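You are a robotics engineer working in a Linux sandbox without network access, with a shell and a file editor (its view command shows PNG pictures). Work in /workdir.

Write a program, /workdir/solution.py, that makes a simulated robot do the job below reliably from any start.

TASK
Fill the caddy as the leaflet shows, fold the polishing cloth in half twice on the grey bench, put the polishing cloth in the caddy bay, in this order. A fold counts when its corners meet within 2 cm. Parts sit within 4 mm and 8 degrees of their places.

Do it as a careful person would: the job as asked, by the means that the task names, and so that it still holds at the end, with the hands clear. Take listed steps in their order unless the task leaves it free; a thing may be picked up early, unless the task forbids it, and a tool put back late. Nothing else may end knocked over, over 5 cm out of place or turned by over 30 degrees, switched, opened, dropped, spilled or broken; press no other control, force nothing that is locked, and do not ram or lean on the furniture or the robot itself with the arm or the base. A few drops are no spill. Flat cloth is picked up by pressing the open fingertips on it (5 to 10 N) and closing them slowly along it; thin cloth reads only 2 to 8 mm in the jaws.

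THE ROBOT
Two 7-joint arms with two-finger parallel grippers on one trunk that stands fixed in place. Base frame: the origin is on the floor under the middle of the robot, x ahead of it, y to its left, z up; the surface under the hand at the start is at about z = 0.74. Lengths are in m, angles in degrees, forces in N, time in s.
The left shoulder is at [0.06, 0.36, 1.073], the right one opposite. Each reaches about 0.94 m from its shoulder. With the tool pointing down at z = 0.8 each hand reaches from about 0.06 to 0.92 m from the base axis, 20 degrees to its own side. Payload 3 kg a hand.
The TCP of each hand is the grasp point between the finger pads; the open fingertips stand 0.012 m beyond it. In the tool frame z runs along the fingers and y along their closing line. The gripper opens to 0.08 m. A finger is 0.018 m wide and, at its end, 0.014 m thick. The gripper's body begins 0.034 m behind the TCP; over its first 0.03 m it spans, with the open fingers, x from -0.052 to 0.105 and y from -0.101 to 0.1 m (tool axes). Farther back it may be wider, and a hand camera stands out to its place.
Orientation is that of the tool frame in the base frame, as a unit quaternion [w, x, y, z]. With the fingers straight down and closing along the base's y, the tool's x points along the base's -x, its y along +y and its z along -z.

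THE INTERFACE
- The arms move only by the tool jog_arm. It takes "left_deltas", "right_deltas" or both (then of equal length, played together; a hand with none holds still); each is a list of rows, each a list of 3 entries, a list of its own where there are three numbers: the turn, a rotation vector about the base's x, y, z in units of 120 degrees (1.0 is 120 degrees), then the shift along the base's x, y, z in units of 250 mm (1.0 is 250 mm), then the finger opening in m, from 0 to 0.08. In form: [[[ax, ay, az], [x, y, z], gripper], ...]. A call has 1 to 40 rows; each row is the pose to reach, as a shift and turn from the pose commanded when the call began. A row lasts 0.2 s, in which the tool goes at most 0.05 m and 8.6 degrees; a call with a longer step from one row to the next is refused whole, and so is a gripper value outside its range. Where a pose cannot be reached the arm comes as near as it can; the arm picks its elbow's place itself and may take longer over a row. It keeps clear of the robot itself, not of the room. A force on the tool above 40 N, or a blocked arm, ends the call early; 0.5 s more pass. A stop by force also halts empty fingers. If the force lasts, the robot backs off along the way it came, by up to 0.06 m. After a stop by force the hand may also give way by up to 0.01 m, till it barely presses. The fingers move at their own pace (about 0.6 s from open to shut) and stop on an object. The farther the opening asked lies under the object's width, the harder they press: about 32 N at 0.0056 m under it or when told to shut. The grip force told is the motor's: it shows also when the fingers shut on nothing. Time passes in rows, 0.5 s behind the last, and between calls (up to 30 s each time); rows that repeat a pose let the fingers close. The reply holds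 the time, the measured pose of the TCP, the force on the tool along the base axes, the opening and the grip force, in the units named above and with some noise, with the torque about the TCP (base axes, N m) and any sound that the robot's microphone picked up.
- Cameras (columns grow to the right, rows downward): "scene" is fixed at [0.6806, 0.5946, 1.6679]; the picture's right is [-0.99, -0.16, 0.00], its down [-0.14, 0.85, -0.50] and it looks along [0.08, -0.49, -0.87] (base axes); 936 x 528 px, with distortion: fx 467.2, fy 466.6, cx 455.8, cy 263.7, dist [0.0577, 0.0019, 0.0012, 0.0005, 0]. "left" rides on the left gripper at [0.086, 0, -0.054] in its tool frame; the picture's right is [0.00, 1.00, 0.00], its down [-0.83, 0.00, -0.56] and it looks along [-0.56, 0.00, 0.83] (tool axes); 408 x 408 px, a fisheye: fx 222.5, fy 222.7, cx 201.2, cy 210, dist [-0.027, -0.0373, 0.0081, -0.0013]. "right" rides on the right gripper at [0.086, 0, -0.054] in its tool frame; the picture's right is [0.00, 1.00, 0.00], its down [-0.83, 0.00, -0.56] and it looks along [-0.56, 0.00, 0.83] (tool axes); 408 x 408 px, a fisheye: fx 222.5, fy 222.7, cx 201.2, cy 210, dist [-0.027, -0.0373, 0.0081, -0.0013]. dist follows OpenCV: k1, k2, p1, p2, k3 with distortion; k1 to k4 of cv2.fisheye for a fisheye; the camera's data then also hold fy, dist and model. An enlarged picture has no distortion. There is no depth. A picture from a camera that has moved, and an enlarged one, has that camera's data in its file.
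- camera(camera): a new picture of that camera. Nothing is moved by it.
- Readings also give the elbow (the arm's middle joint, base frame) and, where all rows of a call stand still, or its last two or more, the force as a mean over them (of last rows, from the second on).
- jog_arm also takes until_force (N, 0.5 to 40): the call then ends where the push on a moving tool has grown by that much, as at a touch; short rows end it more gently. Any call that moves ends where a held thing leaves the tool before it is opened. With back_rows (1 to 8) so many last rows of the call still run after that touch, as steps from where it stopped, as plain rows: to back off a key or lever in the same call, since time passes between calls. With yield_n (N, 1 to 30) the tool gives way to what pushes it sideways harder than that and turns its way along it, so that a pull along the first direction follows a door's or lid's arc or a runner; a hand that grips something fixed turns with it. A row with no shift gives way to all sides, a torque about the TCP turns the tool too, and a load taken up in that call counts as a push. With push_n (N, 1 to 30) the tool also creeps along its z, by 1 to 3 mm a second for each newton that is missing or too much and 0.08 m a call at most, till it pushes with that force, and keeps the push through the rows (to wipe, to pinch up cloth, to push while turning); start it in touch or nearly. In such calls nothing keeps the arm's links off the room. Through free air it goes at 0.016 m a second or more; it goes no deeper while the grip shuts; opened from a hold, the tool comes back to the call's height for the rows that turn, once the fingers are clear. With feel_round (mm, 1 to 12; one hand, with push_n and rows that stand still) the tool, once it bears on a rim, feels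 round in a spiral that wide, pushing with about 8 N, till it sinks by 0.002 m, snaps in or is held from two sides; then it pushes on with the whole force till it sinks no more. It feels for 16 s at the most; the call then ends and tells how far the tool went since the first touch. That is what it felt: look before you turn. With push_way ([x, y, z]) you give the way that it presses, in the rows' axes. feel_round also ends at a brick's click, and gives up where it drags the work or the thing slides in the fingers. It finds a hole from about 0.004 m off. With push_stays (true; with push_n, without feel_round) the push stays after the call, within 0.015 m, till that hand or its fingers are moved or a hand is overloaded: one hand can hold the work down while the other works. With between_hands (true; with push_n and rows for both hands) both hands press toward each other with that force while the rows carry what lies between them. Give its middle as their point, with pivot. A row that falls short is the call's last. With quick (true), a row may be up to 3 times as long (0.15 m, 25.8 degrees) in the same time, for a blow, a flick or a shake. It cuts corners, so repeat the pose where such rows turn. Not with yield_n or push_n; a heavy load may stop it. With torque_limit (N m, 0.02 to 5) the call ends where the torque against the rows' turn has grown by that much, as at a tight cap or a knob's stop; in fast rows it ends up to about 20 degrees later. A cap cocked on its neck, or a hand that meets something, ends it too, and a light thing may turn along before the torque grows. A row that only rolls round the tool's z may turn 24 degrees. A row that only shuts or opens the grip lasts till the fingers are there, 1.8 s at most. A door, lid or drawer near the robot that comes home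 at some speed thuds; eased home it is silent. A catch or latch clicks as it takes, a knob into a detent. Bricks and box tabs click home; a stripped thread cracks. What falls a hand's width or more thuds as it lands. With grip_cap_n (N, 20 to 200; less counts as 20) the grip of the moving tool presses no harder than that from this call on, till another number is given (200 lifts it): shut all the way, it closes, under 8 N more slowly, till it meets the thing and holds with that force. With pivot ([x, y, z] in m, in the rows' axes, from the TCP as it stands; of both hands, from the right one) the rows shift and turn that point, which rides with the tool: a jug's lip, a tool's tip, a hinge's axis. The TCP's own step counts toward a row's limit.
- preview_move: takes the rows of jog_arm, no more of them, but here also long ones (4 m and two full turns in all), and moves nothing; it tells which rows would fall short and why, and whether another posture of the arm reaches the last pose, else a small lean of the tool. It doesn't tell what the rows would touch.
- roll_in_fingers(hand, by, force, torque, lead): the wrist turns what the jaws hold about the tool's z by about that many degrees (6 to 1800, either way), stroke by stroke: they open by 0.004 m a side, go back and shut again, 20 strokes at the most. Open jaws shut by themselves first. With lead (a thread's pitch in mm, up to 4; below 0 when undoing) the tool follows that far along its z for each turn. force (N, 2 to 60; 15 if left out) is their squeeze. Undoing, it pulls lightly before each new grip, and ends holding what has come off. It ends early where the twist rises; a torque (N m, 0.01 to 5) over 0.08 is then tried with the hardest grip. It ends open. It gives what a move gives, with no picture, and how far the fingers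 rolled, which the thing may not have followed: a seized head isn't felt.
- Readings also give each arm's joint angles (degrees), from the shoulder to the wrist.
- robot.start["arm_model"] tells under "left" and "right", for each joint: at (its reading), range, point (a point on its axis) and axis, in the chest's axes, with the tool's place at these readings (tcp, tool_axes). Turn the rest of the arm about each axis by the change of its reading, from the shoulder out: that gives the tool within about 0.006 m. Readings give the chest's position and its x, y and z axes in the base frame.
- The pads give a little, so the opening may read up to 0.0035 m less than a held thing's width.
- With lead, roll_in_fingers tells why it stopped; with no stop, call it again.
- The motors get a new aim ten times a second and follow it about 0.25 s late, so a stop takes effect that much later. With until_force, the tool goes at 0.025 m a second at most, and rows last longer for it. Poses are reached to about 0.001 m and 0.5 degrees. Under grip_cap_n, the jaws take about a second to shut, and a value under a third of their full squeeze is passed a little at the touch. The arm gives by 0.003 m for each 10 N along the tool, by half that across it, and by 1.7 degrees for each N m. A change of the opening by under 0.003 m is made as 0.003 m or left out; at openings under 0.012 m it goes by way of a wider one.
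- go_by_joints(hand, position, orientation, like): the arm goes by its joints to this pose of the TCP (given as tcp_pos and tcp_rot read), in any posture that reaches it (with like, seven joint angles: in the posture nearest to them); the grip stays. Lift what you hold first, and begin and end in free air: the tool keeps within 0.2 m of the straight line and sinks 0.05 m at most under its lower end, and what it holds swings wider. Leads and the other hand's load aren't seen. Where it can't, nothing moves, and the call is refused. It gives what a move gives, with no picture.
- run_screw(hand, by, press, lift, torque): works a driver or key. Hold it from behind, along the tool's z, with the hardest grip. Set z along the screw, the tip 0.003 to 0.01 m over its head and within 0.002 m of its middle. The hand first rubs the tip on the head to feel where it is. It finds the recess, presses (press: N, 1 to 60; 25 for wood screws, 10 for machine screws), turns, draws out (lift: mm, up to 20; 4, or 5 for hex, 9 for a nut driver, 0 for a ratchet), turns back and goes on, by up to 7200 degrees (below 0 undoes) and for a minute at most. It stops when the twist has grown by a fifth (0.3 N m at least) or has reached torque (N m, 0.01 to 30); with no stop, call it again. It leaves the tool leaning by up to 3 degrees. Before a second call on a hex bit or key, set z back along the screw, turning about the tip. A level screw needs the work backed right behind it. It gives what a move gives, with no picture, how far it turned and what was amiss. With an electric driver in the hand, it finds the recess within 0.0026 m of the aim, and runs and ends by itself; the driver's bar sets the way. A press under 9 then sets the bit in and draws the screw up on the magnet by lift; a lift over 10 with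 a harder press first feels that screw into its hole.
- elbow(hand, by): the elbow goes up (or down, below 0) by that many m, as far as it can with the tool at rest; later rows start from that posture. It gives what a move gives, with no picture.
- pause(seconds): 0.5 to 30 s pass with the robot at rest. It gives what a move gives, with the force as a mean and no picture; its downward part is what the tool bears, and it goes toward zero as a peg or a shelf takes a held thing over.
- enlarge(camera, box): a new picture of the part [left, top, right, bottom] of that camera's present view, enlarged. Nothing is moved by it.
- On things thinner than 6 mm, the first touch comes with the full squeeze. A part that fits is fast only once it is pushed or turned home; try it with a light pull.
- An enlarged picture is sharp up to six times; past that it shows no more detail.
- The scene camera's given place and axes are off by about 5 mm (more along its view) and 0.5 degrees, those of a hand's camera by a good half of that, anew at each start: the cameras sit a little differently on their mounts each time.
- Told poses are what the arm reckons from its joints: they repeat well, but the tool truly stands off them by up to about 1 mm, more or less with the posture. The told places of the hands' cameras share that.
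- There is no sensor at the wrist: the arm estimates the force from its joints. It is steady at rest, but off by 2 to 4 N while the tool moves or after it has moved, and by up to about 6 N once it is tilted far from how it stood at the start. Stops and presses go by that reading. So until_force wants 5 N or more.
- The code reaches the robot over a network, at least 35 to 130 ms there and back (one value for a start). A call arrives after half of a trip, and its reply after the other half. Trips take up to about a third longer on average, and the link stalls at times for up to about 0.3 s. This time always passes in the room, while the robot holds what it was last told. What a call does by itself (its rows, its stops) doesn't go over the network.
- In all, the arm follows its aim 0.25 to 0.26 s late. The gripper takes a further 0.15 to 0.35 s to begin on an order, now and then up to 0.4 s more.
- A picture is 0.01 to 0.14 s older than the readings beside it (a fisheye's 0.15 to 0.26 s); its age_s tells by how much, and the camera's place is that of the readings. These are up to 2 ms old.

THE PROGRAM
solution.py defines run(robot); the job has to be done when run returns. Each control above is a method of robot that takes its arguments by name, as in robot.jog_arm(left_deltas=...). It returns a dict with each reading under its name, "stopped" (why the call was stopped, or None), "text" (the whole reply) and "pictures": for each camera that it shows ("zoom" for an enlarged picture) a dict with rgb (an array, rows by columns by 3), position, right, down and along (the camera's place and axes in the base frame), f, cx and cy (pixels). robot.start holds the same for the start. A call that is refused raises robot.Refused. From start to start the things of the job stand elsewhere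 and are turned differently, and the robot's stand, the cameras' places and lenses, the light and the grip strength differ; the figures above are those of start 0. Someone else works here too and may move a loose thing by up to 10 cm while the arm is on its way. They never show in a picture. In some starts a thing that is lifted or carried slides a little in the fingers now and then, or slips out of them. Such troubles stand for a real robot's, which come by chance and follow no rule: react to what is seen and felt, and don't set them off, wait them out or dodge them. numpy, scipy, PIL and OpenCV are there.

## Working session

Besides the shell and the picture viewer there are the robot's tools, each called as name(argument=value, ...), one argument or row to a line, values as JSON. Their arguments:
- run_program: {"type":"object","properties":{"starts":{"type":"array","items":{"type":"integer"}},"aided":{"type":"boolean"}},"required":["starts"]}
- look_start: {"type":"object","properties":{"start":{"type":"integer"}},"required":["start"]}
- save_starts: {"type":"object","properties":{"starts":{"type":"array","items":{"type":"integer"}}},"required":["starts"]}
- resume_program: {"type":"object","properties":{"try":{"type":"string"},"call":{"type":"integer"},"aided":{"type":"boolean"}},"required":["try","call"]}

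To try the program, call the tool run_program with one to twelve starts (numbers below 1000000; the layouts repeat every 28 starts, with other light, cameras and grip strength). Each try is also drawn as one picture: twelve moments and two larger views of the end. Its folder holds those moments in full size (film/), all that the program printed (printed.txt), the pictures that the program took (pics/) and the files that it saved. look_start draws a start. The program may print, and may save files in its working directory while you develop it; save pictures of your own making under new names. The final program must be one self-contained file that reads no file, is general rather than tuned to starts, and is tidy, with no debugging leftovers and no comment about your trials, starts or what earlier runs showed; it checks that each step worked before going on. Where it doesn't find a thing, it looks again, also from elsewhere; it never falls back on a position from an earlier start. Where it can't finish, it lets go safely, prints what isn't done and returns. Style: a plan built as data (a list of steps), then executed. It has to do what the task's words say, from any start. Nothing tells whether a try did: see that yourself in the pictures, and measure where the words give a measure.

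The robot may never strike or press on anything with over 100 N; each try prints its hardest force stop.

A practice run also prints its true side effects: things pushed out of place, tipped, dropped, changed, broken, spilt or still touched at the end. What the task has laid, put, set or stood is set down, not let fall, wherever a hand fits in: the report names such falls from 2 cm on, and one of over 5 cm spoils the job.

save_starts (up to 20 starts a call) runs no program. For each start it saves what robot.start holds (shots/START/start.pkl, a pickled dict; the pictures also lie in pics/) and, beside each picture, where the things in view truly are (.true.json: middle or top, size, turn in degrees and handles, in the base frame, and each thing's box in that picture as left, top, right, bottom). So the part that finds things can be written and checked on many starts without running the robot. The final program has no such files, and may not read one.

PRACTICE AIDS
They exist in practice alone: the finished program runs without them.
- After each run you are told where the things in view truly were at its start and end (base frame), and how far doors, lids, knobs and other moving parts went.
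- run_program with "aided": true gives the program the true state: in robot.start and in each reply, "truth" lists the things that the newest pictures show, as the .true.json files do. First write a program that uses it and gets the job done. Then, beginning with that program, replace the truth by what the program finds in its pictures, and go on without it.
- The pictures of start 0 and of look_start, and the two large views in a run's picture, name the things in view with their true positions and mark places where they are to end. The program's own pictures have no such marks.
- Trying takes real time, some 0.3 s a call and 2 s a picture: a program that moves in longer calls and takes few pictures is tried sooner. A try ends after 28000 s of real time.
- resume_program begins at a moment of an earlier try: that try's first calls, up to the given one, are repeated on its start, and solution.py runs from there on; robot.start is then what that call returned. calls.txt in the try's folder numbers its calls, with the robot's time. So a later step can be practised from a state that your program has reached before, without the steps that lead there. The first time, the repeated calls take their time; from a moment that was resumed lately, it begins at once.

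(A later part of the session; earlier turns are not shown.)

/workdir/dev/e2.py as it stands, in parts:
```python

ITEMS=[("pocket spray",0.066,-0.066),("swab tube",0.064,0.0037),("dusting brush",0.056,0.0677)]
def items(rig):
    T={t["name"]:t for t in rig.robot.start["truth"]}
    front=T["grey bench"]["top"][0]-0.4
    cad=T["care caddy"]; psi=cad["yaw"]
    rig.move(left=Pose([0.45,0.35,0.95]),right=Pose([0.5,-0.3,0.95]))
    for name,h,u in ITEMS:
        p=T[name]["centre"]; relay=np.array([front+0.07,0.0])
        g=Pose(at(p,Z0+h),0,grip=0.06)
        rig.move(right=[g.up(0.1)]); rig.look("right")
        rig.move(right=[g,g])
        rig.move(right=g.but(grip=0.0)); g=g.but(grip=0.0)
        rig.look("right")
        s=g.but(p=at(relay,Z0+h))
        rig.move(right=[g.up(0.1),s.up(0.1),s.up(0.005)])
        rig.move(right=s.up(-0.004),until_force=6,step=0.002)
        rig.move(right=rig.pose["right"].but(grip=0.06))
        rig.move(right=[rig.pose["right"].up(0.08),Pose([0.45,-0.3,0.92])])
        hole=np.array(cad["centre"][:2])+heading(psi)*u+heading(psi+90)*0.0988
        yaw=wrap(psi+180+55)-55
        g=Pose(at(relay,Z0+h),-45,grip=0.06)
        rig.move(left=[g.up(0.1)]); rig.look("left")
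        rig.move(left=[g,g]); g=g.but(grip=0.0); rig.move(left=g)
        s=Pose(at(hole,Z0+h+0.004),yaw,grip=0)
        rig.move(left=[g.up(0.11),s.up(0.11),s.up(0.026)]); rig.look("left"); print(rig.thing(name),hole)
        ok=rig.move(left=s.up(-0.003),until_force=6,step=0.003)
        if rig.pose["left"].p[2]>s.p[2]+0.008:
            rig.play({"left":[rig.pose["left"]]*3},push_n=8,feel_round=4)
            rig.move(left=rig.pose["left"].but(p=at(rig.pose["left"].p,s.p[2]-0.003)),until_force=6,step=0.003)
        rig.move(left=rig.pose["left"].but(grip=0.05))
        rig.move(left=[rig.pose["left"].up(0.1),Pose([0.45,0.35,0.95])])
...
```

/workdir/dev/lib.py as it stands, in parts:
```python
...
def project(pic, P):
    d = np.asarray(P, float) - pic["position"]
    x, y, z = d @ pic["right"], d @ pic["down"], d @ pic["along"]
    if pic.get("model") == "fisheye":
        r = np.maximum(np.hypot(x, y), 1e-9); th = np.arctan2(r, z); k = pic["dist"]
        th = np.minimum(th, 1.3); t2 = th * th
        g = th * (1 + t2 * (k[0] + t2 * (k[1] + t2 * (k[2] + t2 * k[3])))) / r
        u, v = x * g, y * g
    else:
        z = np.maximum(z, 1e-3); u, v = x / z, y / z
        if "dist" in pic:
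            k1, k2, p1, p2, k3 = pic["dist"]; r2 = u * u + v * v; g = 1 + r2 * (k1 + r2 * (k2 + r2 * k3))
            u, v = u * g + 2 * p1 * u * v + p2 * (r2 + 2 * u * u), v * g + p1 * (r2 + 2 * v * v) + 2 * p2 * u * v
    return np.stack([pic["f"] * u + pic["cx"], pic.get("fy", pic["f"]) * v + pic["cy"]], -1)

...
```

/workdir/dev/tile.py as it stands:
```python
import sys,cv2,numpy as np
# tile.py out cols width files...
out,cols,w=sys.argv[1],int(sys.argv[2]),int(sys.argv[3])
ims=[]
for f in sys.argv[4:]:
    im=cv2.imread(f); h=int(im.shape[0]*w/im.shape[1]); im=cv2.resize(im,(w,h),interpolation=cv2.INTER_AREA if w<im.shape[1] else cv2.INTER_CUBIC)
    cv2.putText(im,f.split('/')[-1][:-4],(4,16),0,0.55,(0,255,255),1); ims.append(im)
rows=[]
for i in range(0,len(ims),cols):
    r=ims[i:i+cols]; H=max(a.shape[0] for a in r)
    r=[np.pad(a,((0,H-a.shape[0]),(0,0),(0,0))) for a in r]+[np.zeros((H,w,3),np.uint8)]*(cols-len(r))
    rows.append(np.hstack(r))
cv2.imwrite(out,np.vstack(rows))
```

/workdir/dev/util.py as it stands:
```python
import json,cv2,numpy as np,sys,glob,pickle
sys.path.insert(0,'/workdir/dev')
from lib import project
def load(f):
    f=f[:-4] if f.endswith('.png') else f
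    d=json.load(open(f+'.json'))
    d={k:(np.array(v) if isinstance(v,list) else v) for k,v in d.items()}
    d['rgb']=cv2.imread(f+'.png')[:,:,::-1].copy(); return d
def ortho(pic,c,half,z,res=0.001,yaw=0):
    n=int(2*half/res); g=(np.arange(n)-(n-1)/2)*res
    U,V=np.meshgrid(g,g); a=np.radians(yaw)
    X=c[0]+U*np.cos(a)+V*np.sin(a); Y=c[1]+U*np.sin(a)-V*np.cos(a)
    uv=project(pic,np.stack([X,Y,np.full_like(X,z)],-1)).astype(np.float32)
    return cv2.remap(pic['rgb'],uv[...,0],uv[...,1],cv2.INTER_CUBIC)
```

View /workdir/out/a.png

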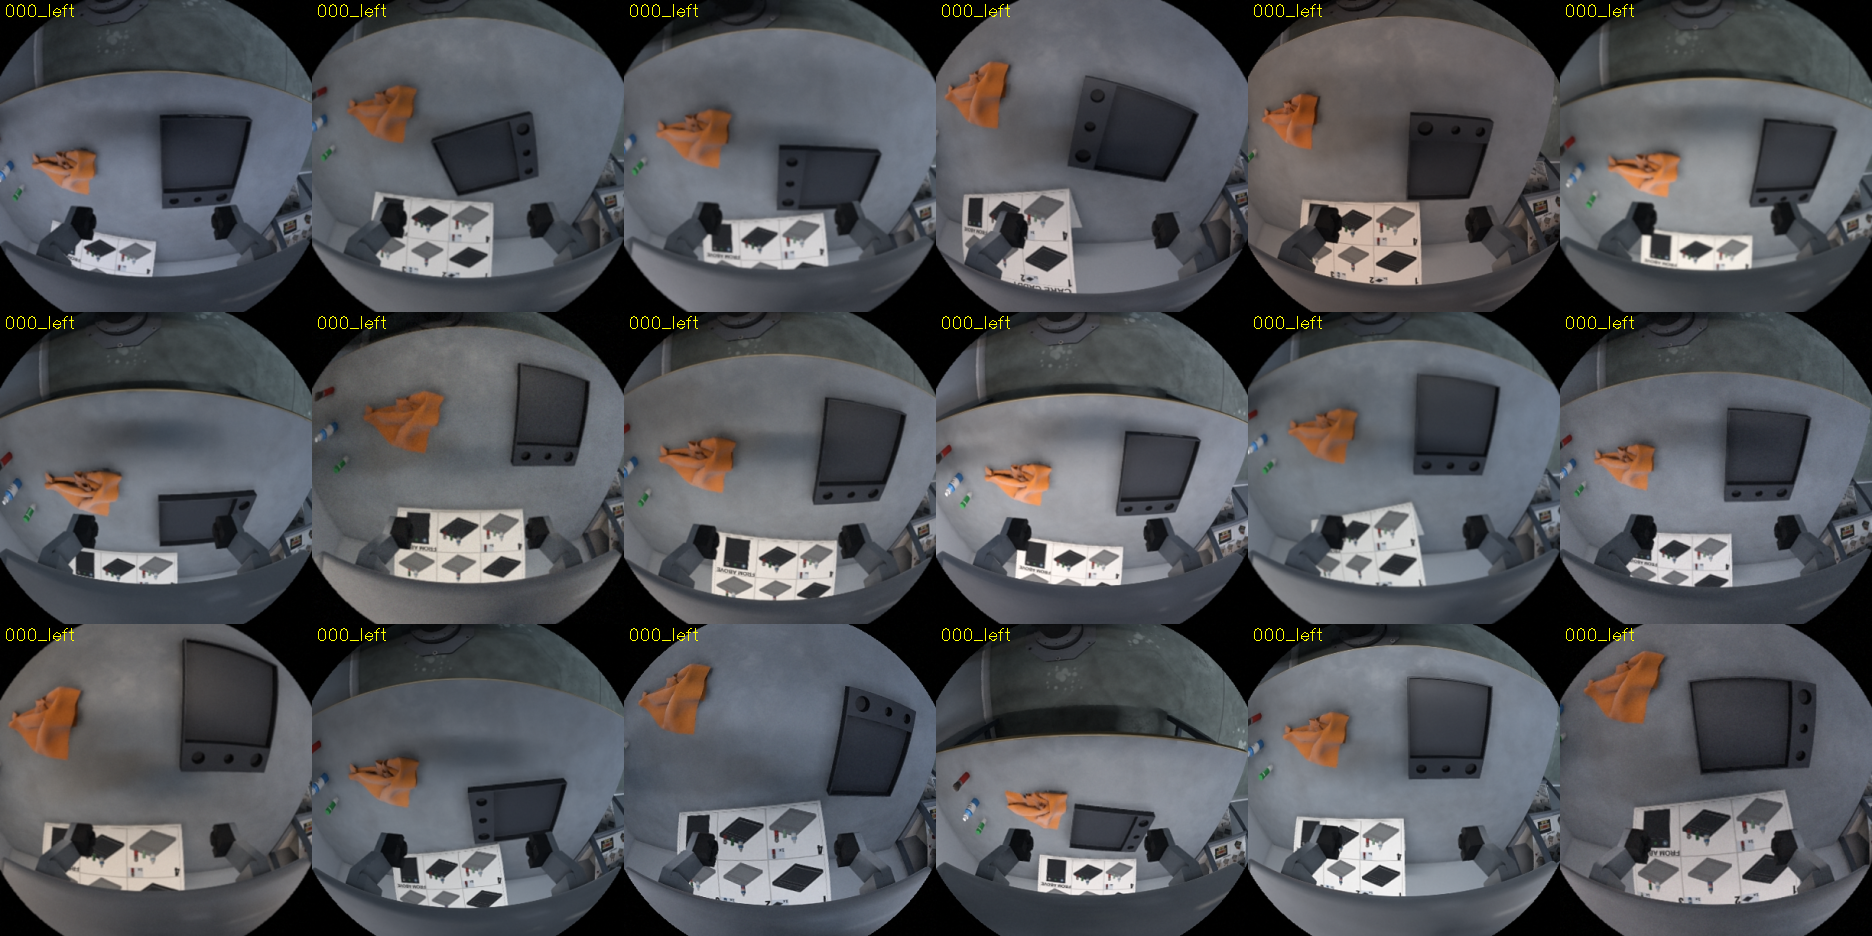

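```bash
cd /workdir; ls runs/007_start17/pics/*.png; python3 dev/tile.py out/a.png 4 470 $(ls runs/007_start17/pics/*.png | grep -v "/000_" | head -12)
```

```text
runs/007_start17/pics/000_left.png
runs/007_start17/pics/000_right.png
runs/007_start17/pics/000_scene.png
runs/007_start17/pics/003_right.png
runs/007_start17/pics/007_right.png
runs/007_start17/pics/015_left.png
runs/007_start17/pics/020_left.png
runs/007_start17/pics/029_right.png
runs/007_start17/pics/032_right.png
runs/007_start17/pics/040_left.png
runs/007_start17/pics/046_left.png
runs/007_start17/pics/055_right.png
runs/007_start17/pics/058_right.png
runs/007_start17/pics/066_left.png
runs/007_start17/pics/071_left.png
runs/007_start17/pics/078_scene.png
```

View /workdir/out/a.png

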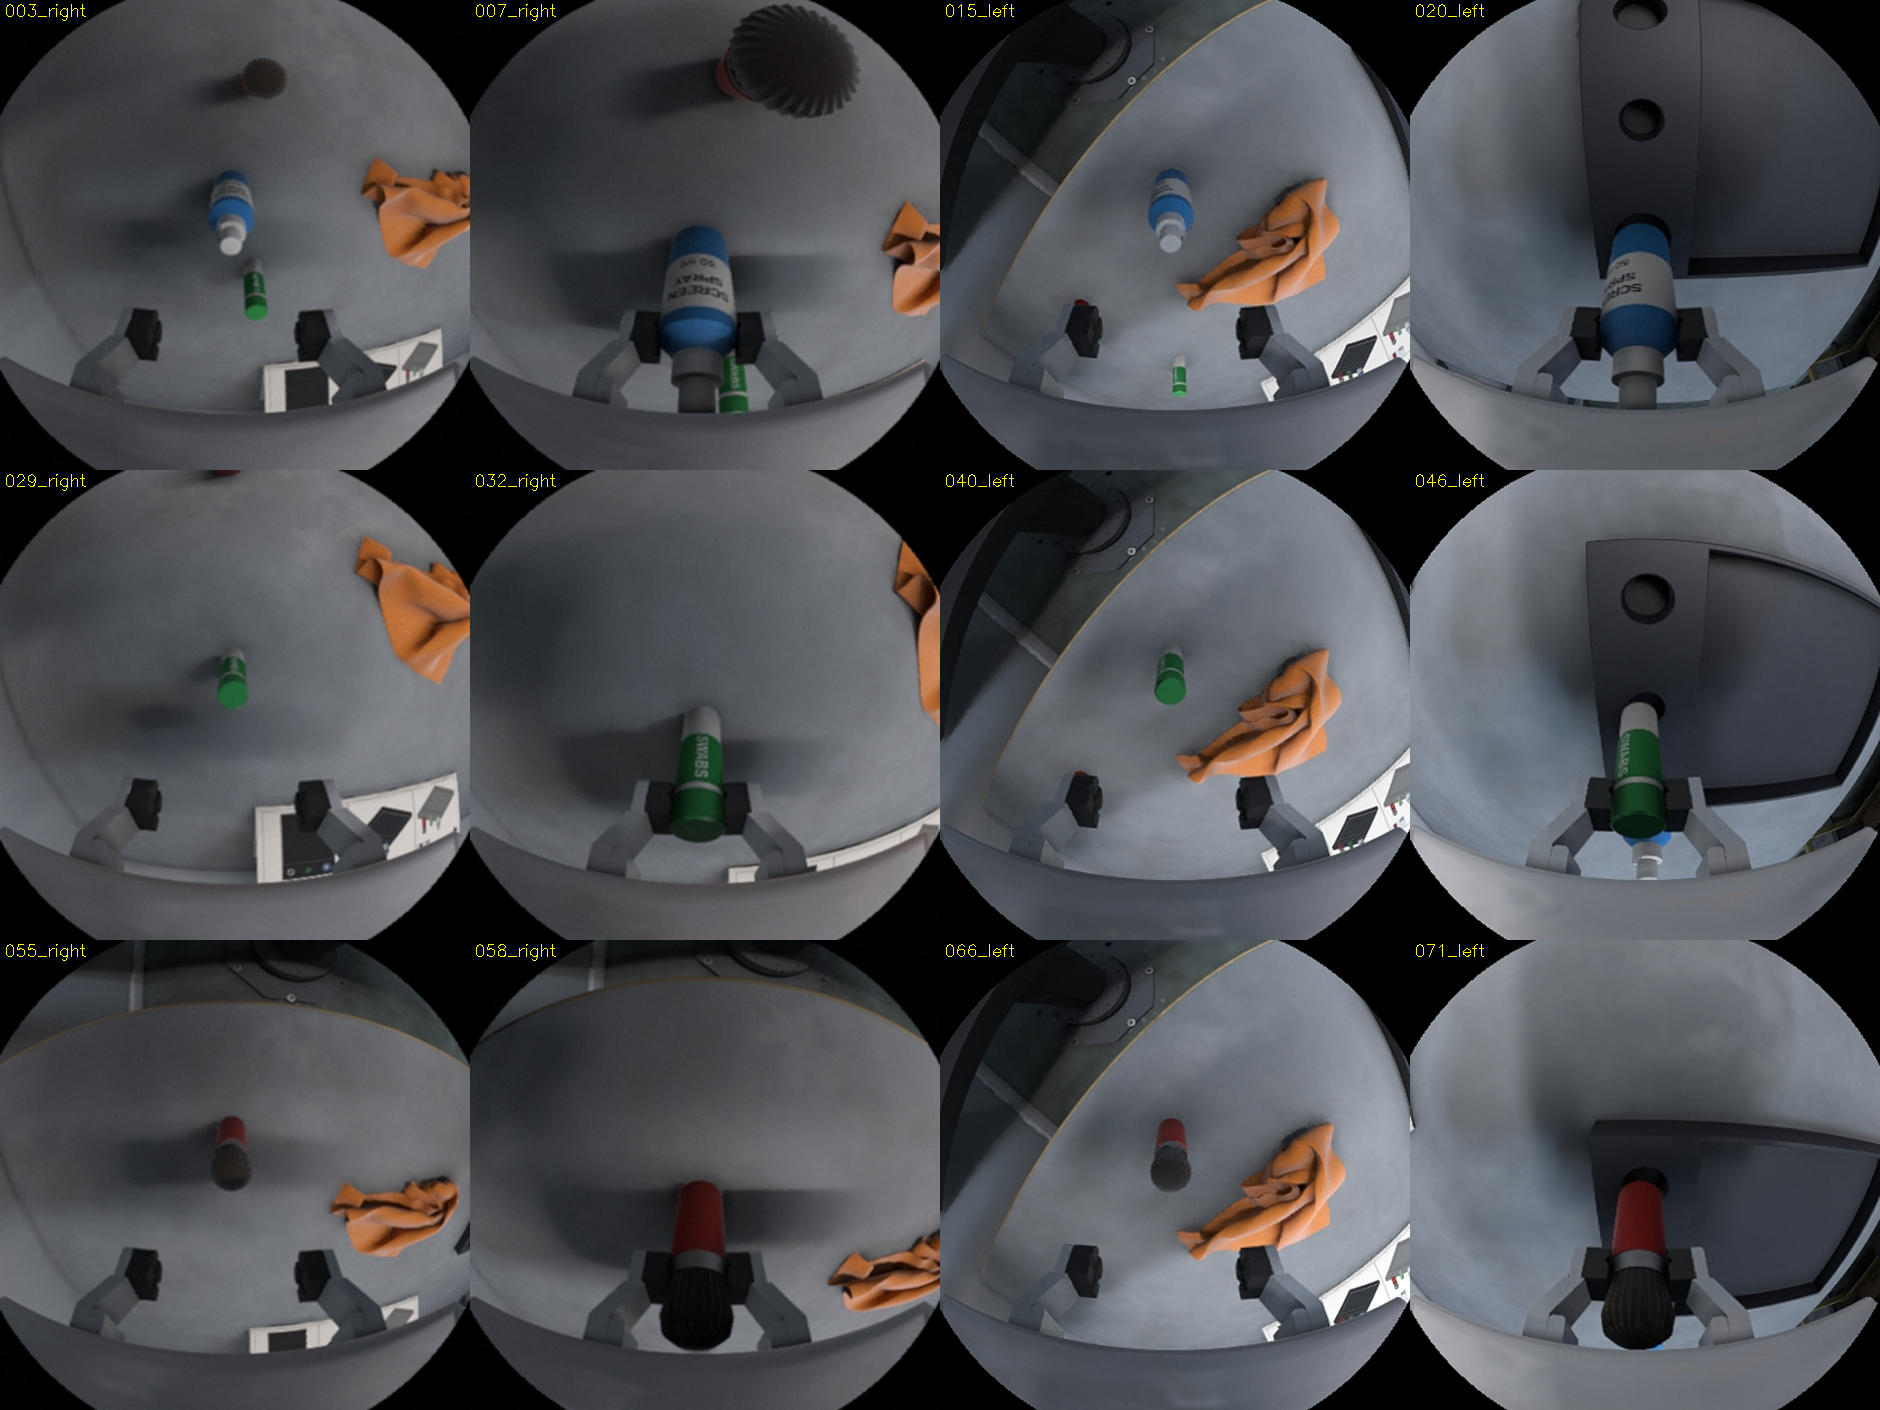

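```bash
cd /workdir; ls runs/002_start1/pics/*.png runs/004_start18/pics/*.png runs/005_start18/pics/*.png | grep -v 000_; python3 dev/tile.py out/a.png 4 470 $(ls runs/002_start1/pics/*.png runs/004_start18/pics/*.png | grep -v "/000_" | head -12)
```

```text
runs/004_start18/pics/001_zoom.png
runs/004_start18/pics/002_zoom.png
runs/004_start18/pics/003_zoom.png
runs/004_start18/pics/004_zoom.png
runs/004_start18/pics/005_left.png
runs/005_start18/pics/001_zoom.png
runs/005_start18/pics/002_zoom.png
runs/005_start18/pics/003_zoom.png
runs/005_start18/pics/004_zoom.png
runs/005_start18/pics/005_zoom.png
runs/005_start18/pics/006_zoom.png
```

View /workdir/out/a.png

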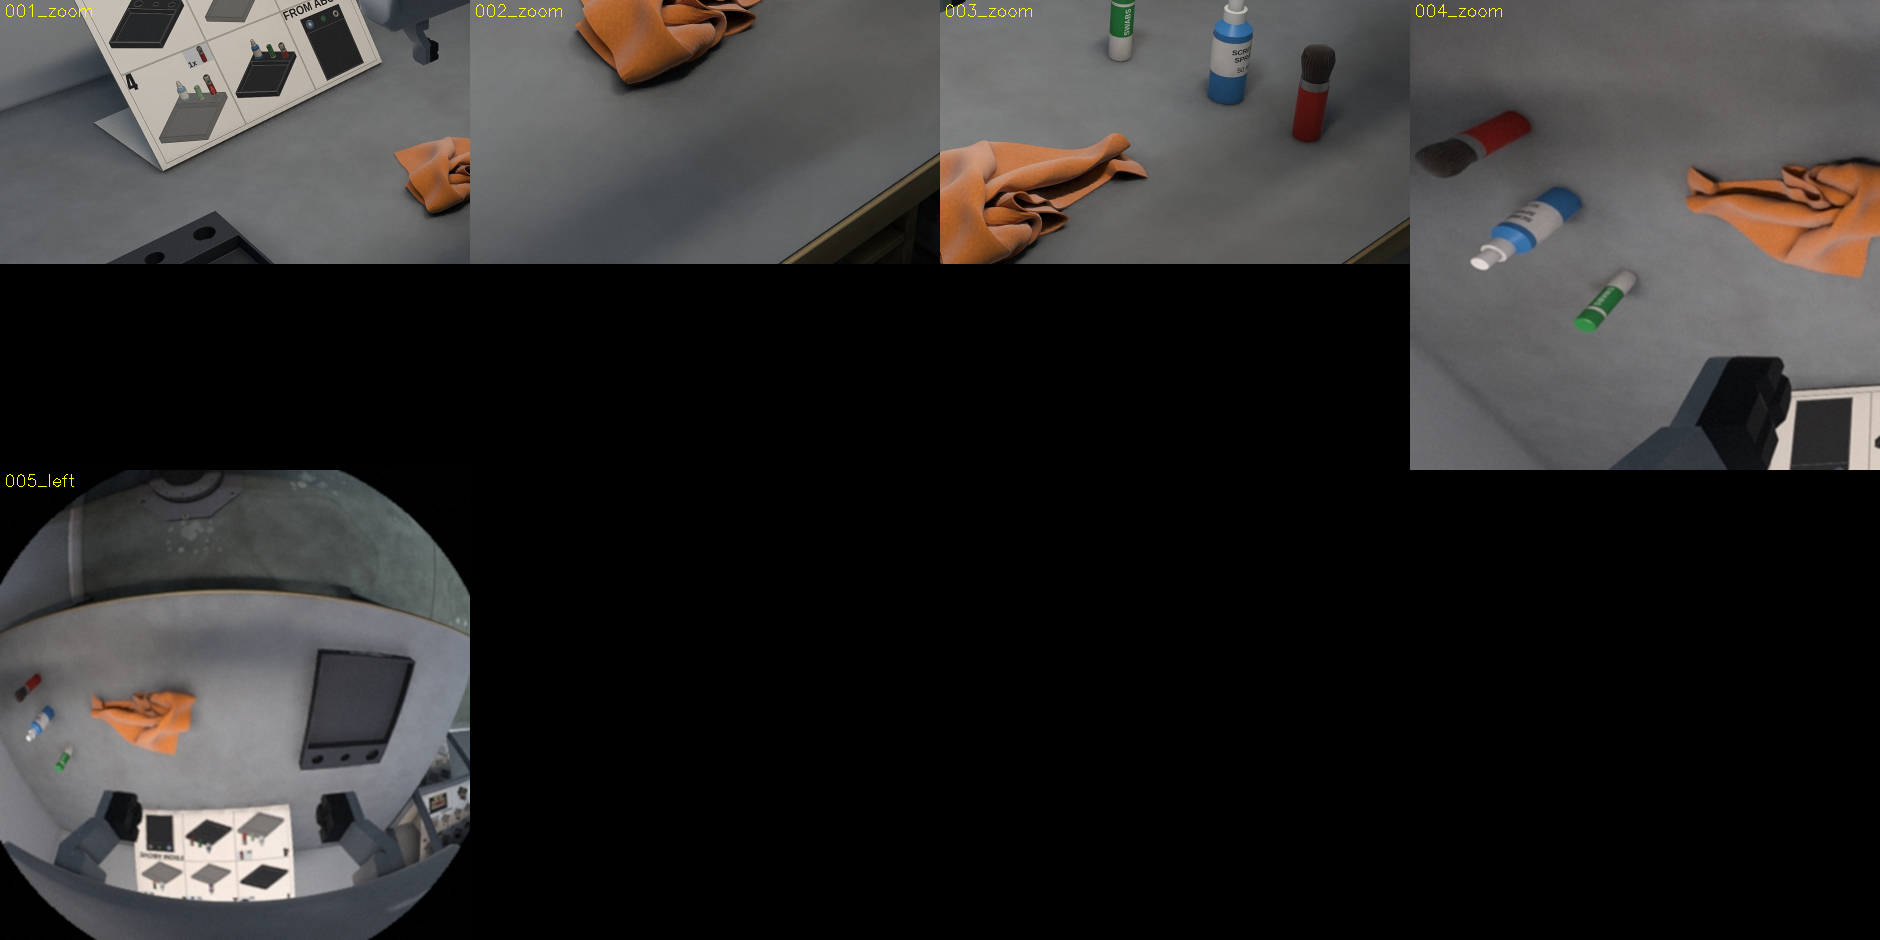

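```bash
cd /workdir; python3 - <<'E'
import sys; sys.path.insert(0,'dev')
from util import *
T={t['name']:t for t in json.load(open('shots/18/pics/000_scene.true.json'))['things']}
T17={t['name']:t for t in json.load(open('shots/17/pics/000_scene.true.json'))['things']}
ims=[]
def board(pic,c):
    c=np.array(c); d=c[:2]-pic['position'][:2]; d/=np.linalg.norm(d); s=np.array([d[1],-d[0]])
    g=np.arange(-0.03,0.03,0.0002); h=np.arange(0.12,-0.02,-0.0002); G,H=np.meshgrid(g,h)
    P=np.stack([c[0]+G*s[0],c[1]+G*s[1],0.74+H],-1); uv=project(pic,P).astype(np.float32)
    im=cv2.remap(pic['rgb'],uv[...,0],uv[...,1],cv2.INTER_CUBIC); im=(255*(im/255.)**0.7).astype(np.uint8)
    for k in range(0,110,10):
        y=int((0.12-k/1000)/0.0002); cv2.line(im,(0,y),(60,y),(255,255,0),1); cv2.line(im,(240,y),(300,y),(255,255,0),1); cv2.putText(im,str(k),(0,y-2),0,0.45,(255,255,0))
    return im
for n in ('pocket spray','swab tube','dusting brush'):
    ims.append(board(load('runs/004_start18/pics/004_zoom'),T[n]['centre']))
for n,f in (('pocket spray','007'),('swab tube','032'),('dusting brush','058')):
    ims.append(board(load(f'runs/007_start17/pics/{f}_right'),T17[n]['centre']))
cv2.imwrite('out/a.png',np.hstack(ims)[:,:,::-1])
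ims=[]
for s in (0,1,2,3,4,7,9,12,15,22):
    F={t['name']:t for t in json.load(open(f'shots/{s}/pics/000_scene.true.json'))['things']}['grey bench']['top'][0]-0.4
    for cam in ('left','right'):
        pic=load(f'shots/{s}/pics/000_{cam}')
        X,Y=np.meshgrid(F+np.arange(-0.02,0.0201,0.0005),pic['position'][1]+np.arange(-0.15,0.15,0.001))
        uv=project(pic,np.stack([X,Y,0*X+0.74],-1)).astype(np.float32)
        im=cv2.remap(pic['rgb'],uv[...,0],uv[...,1],cv2.INTER_CUBIC); im[:15,40]=255; ims.append(np.pad(im,((0,0),(0,6),(0,0))))
cv2.imwrite('out/b.png',np.hstack(ims)[:,:,::-1])
E
```

```text
(no output)
```

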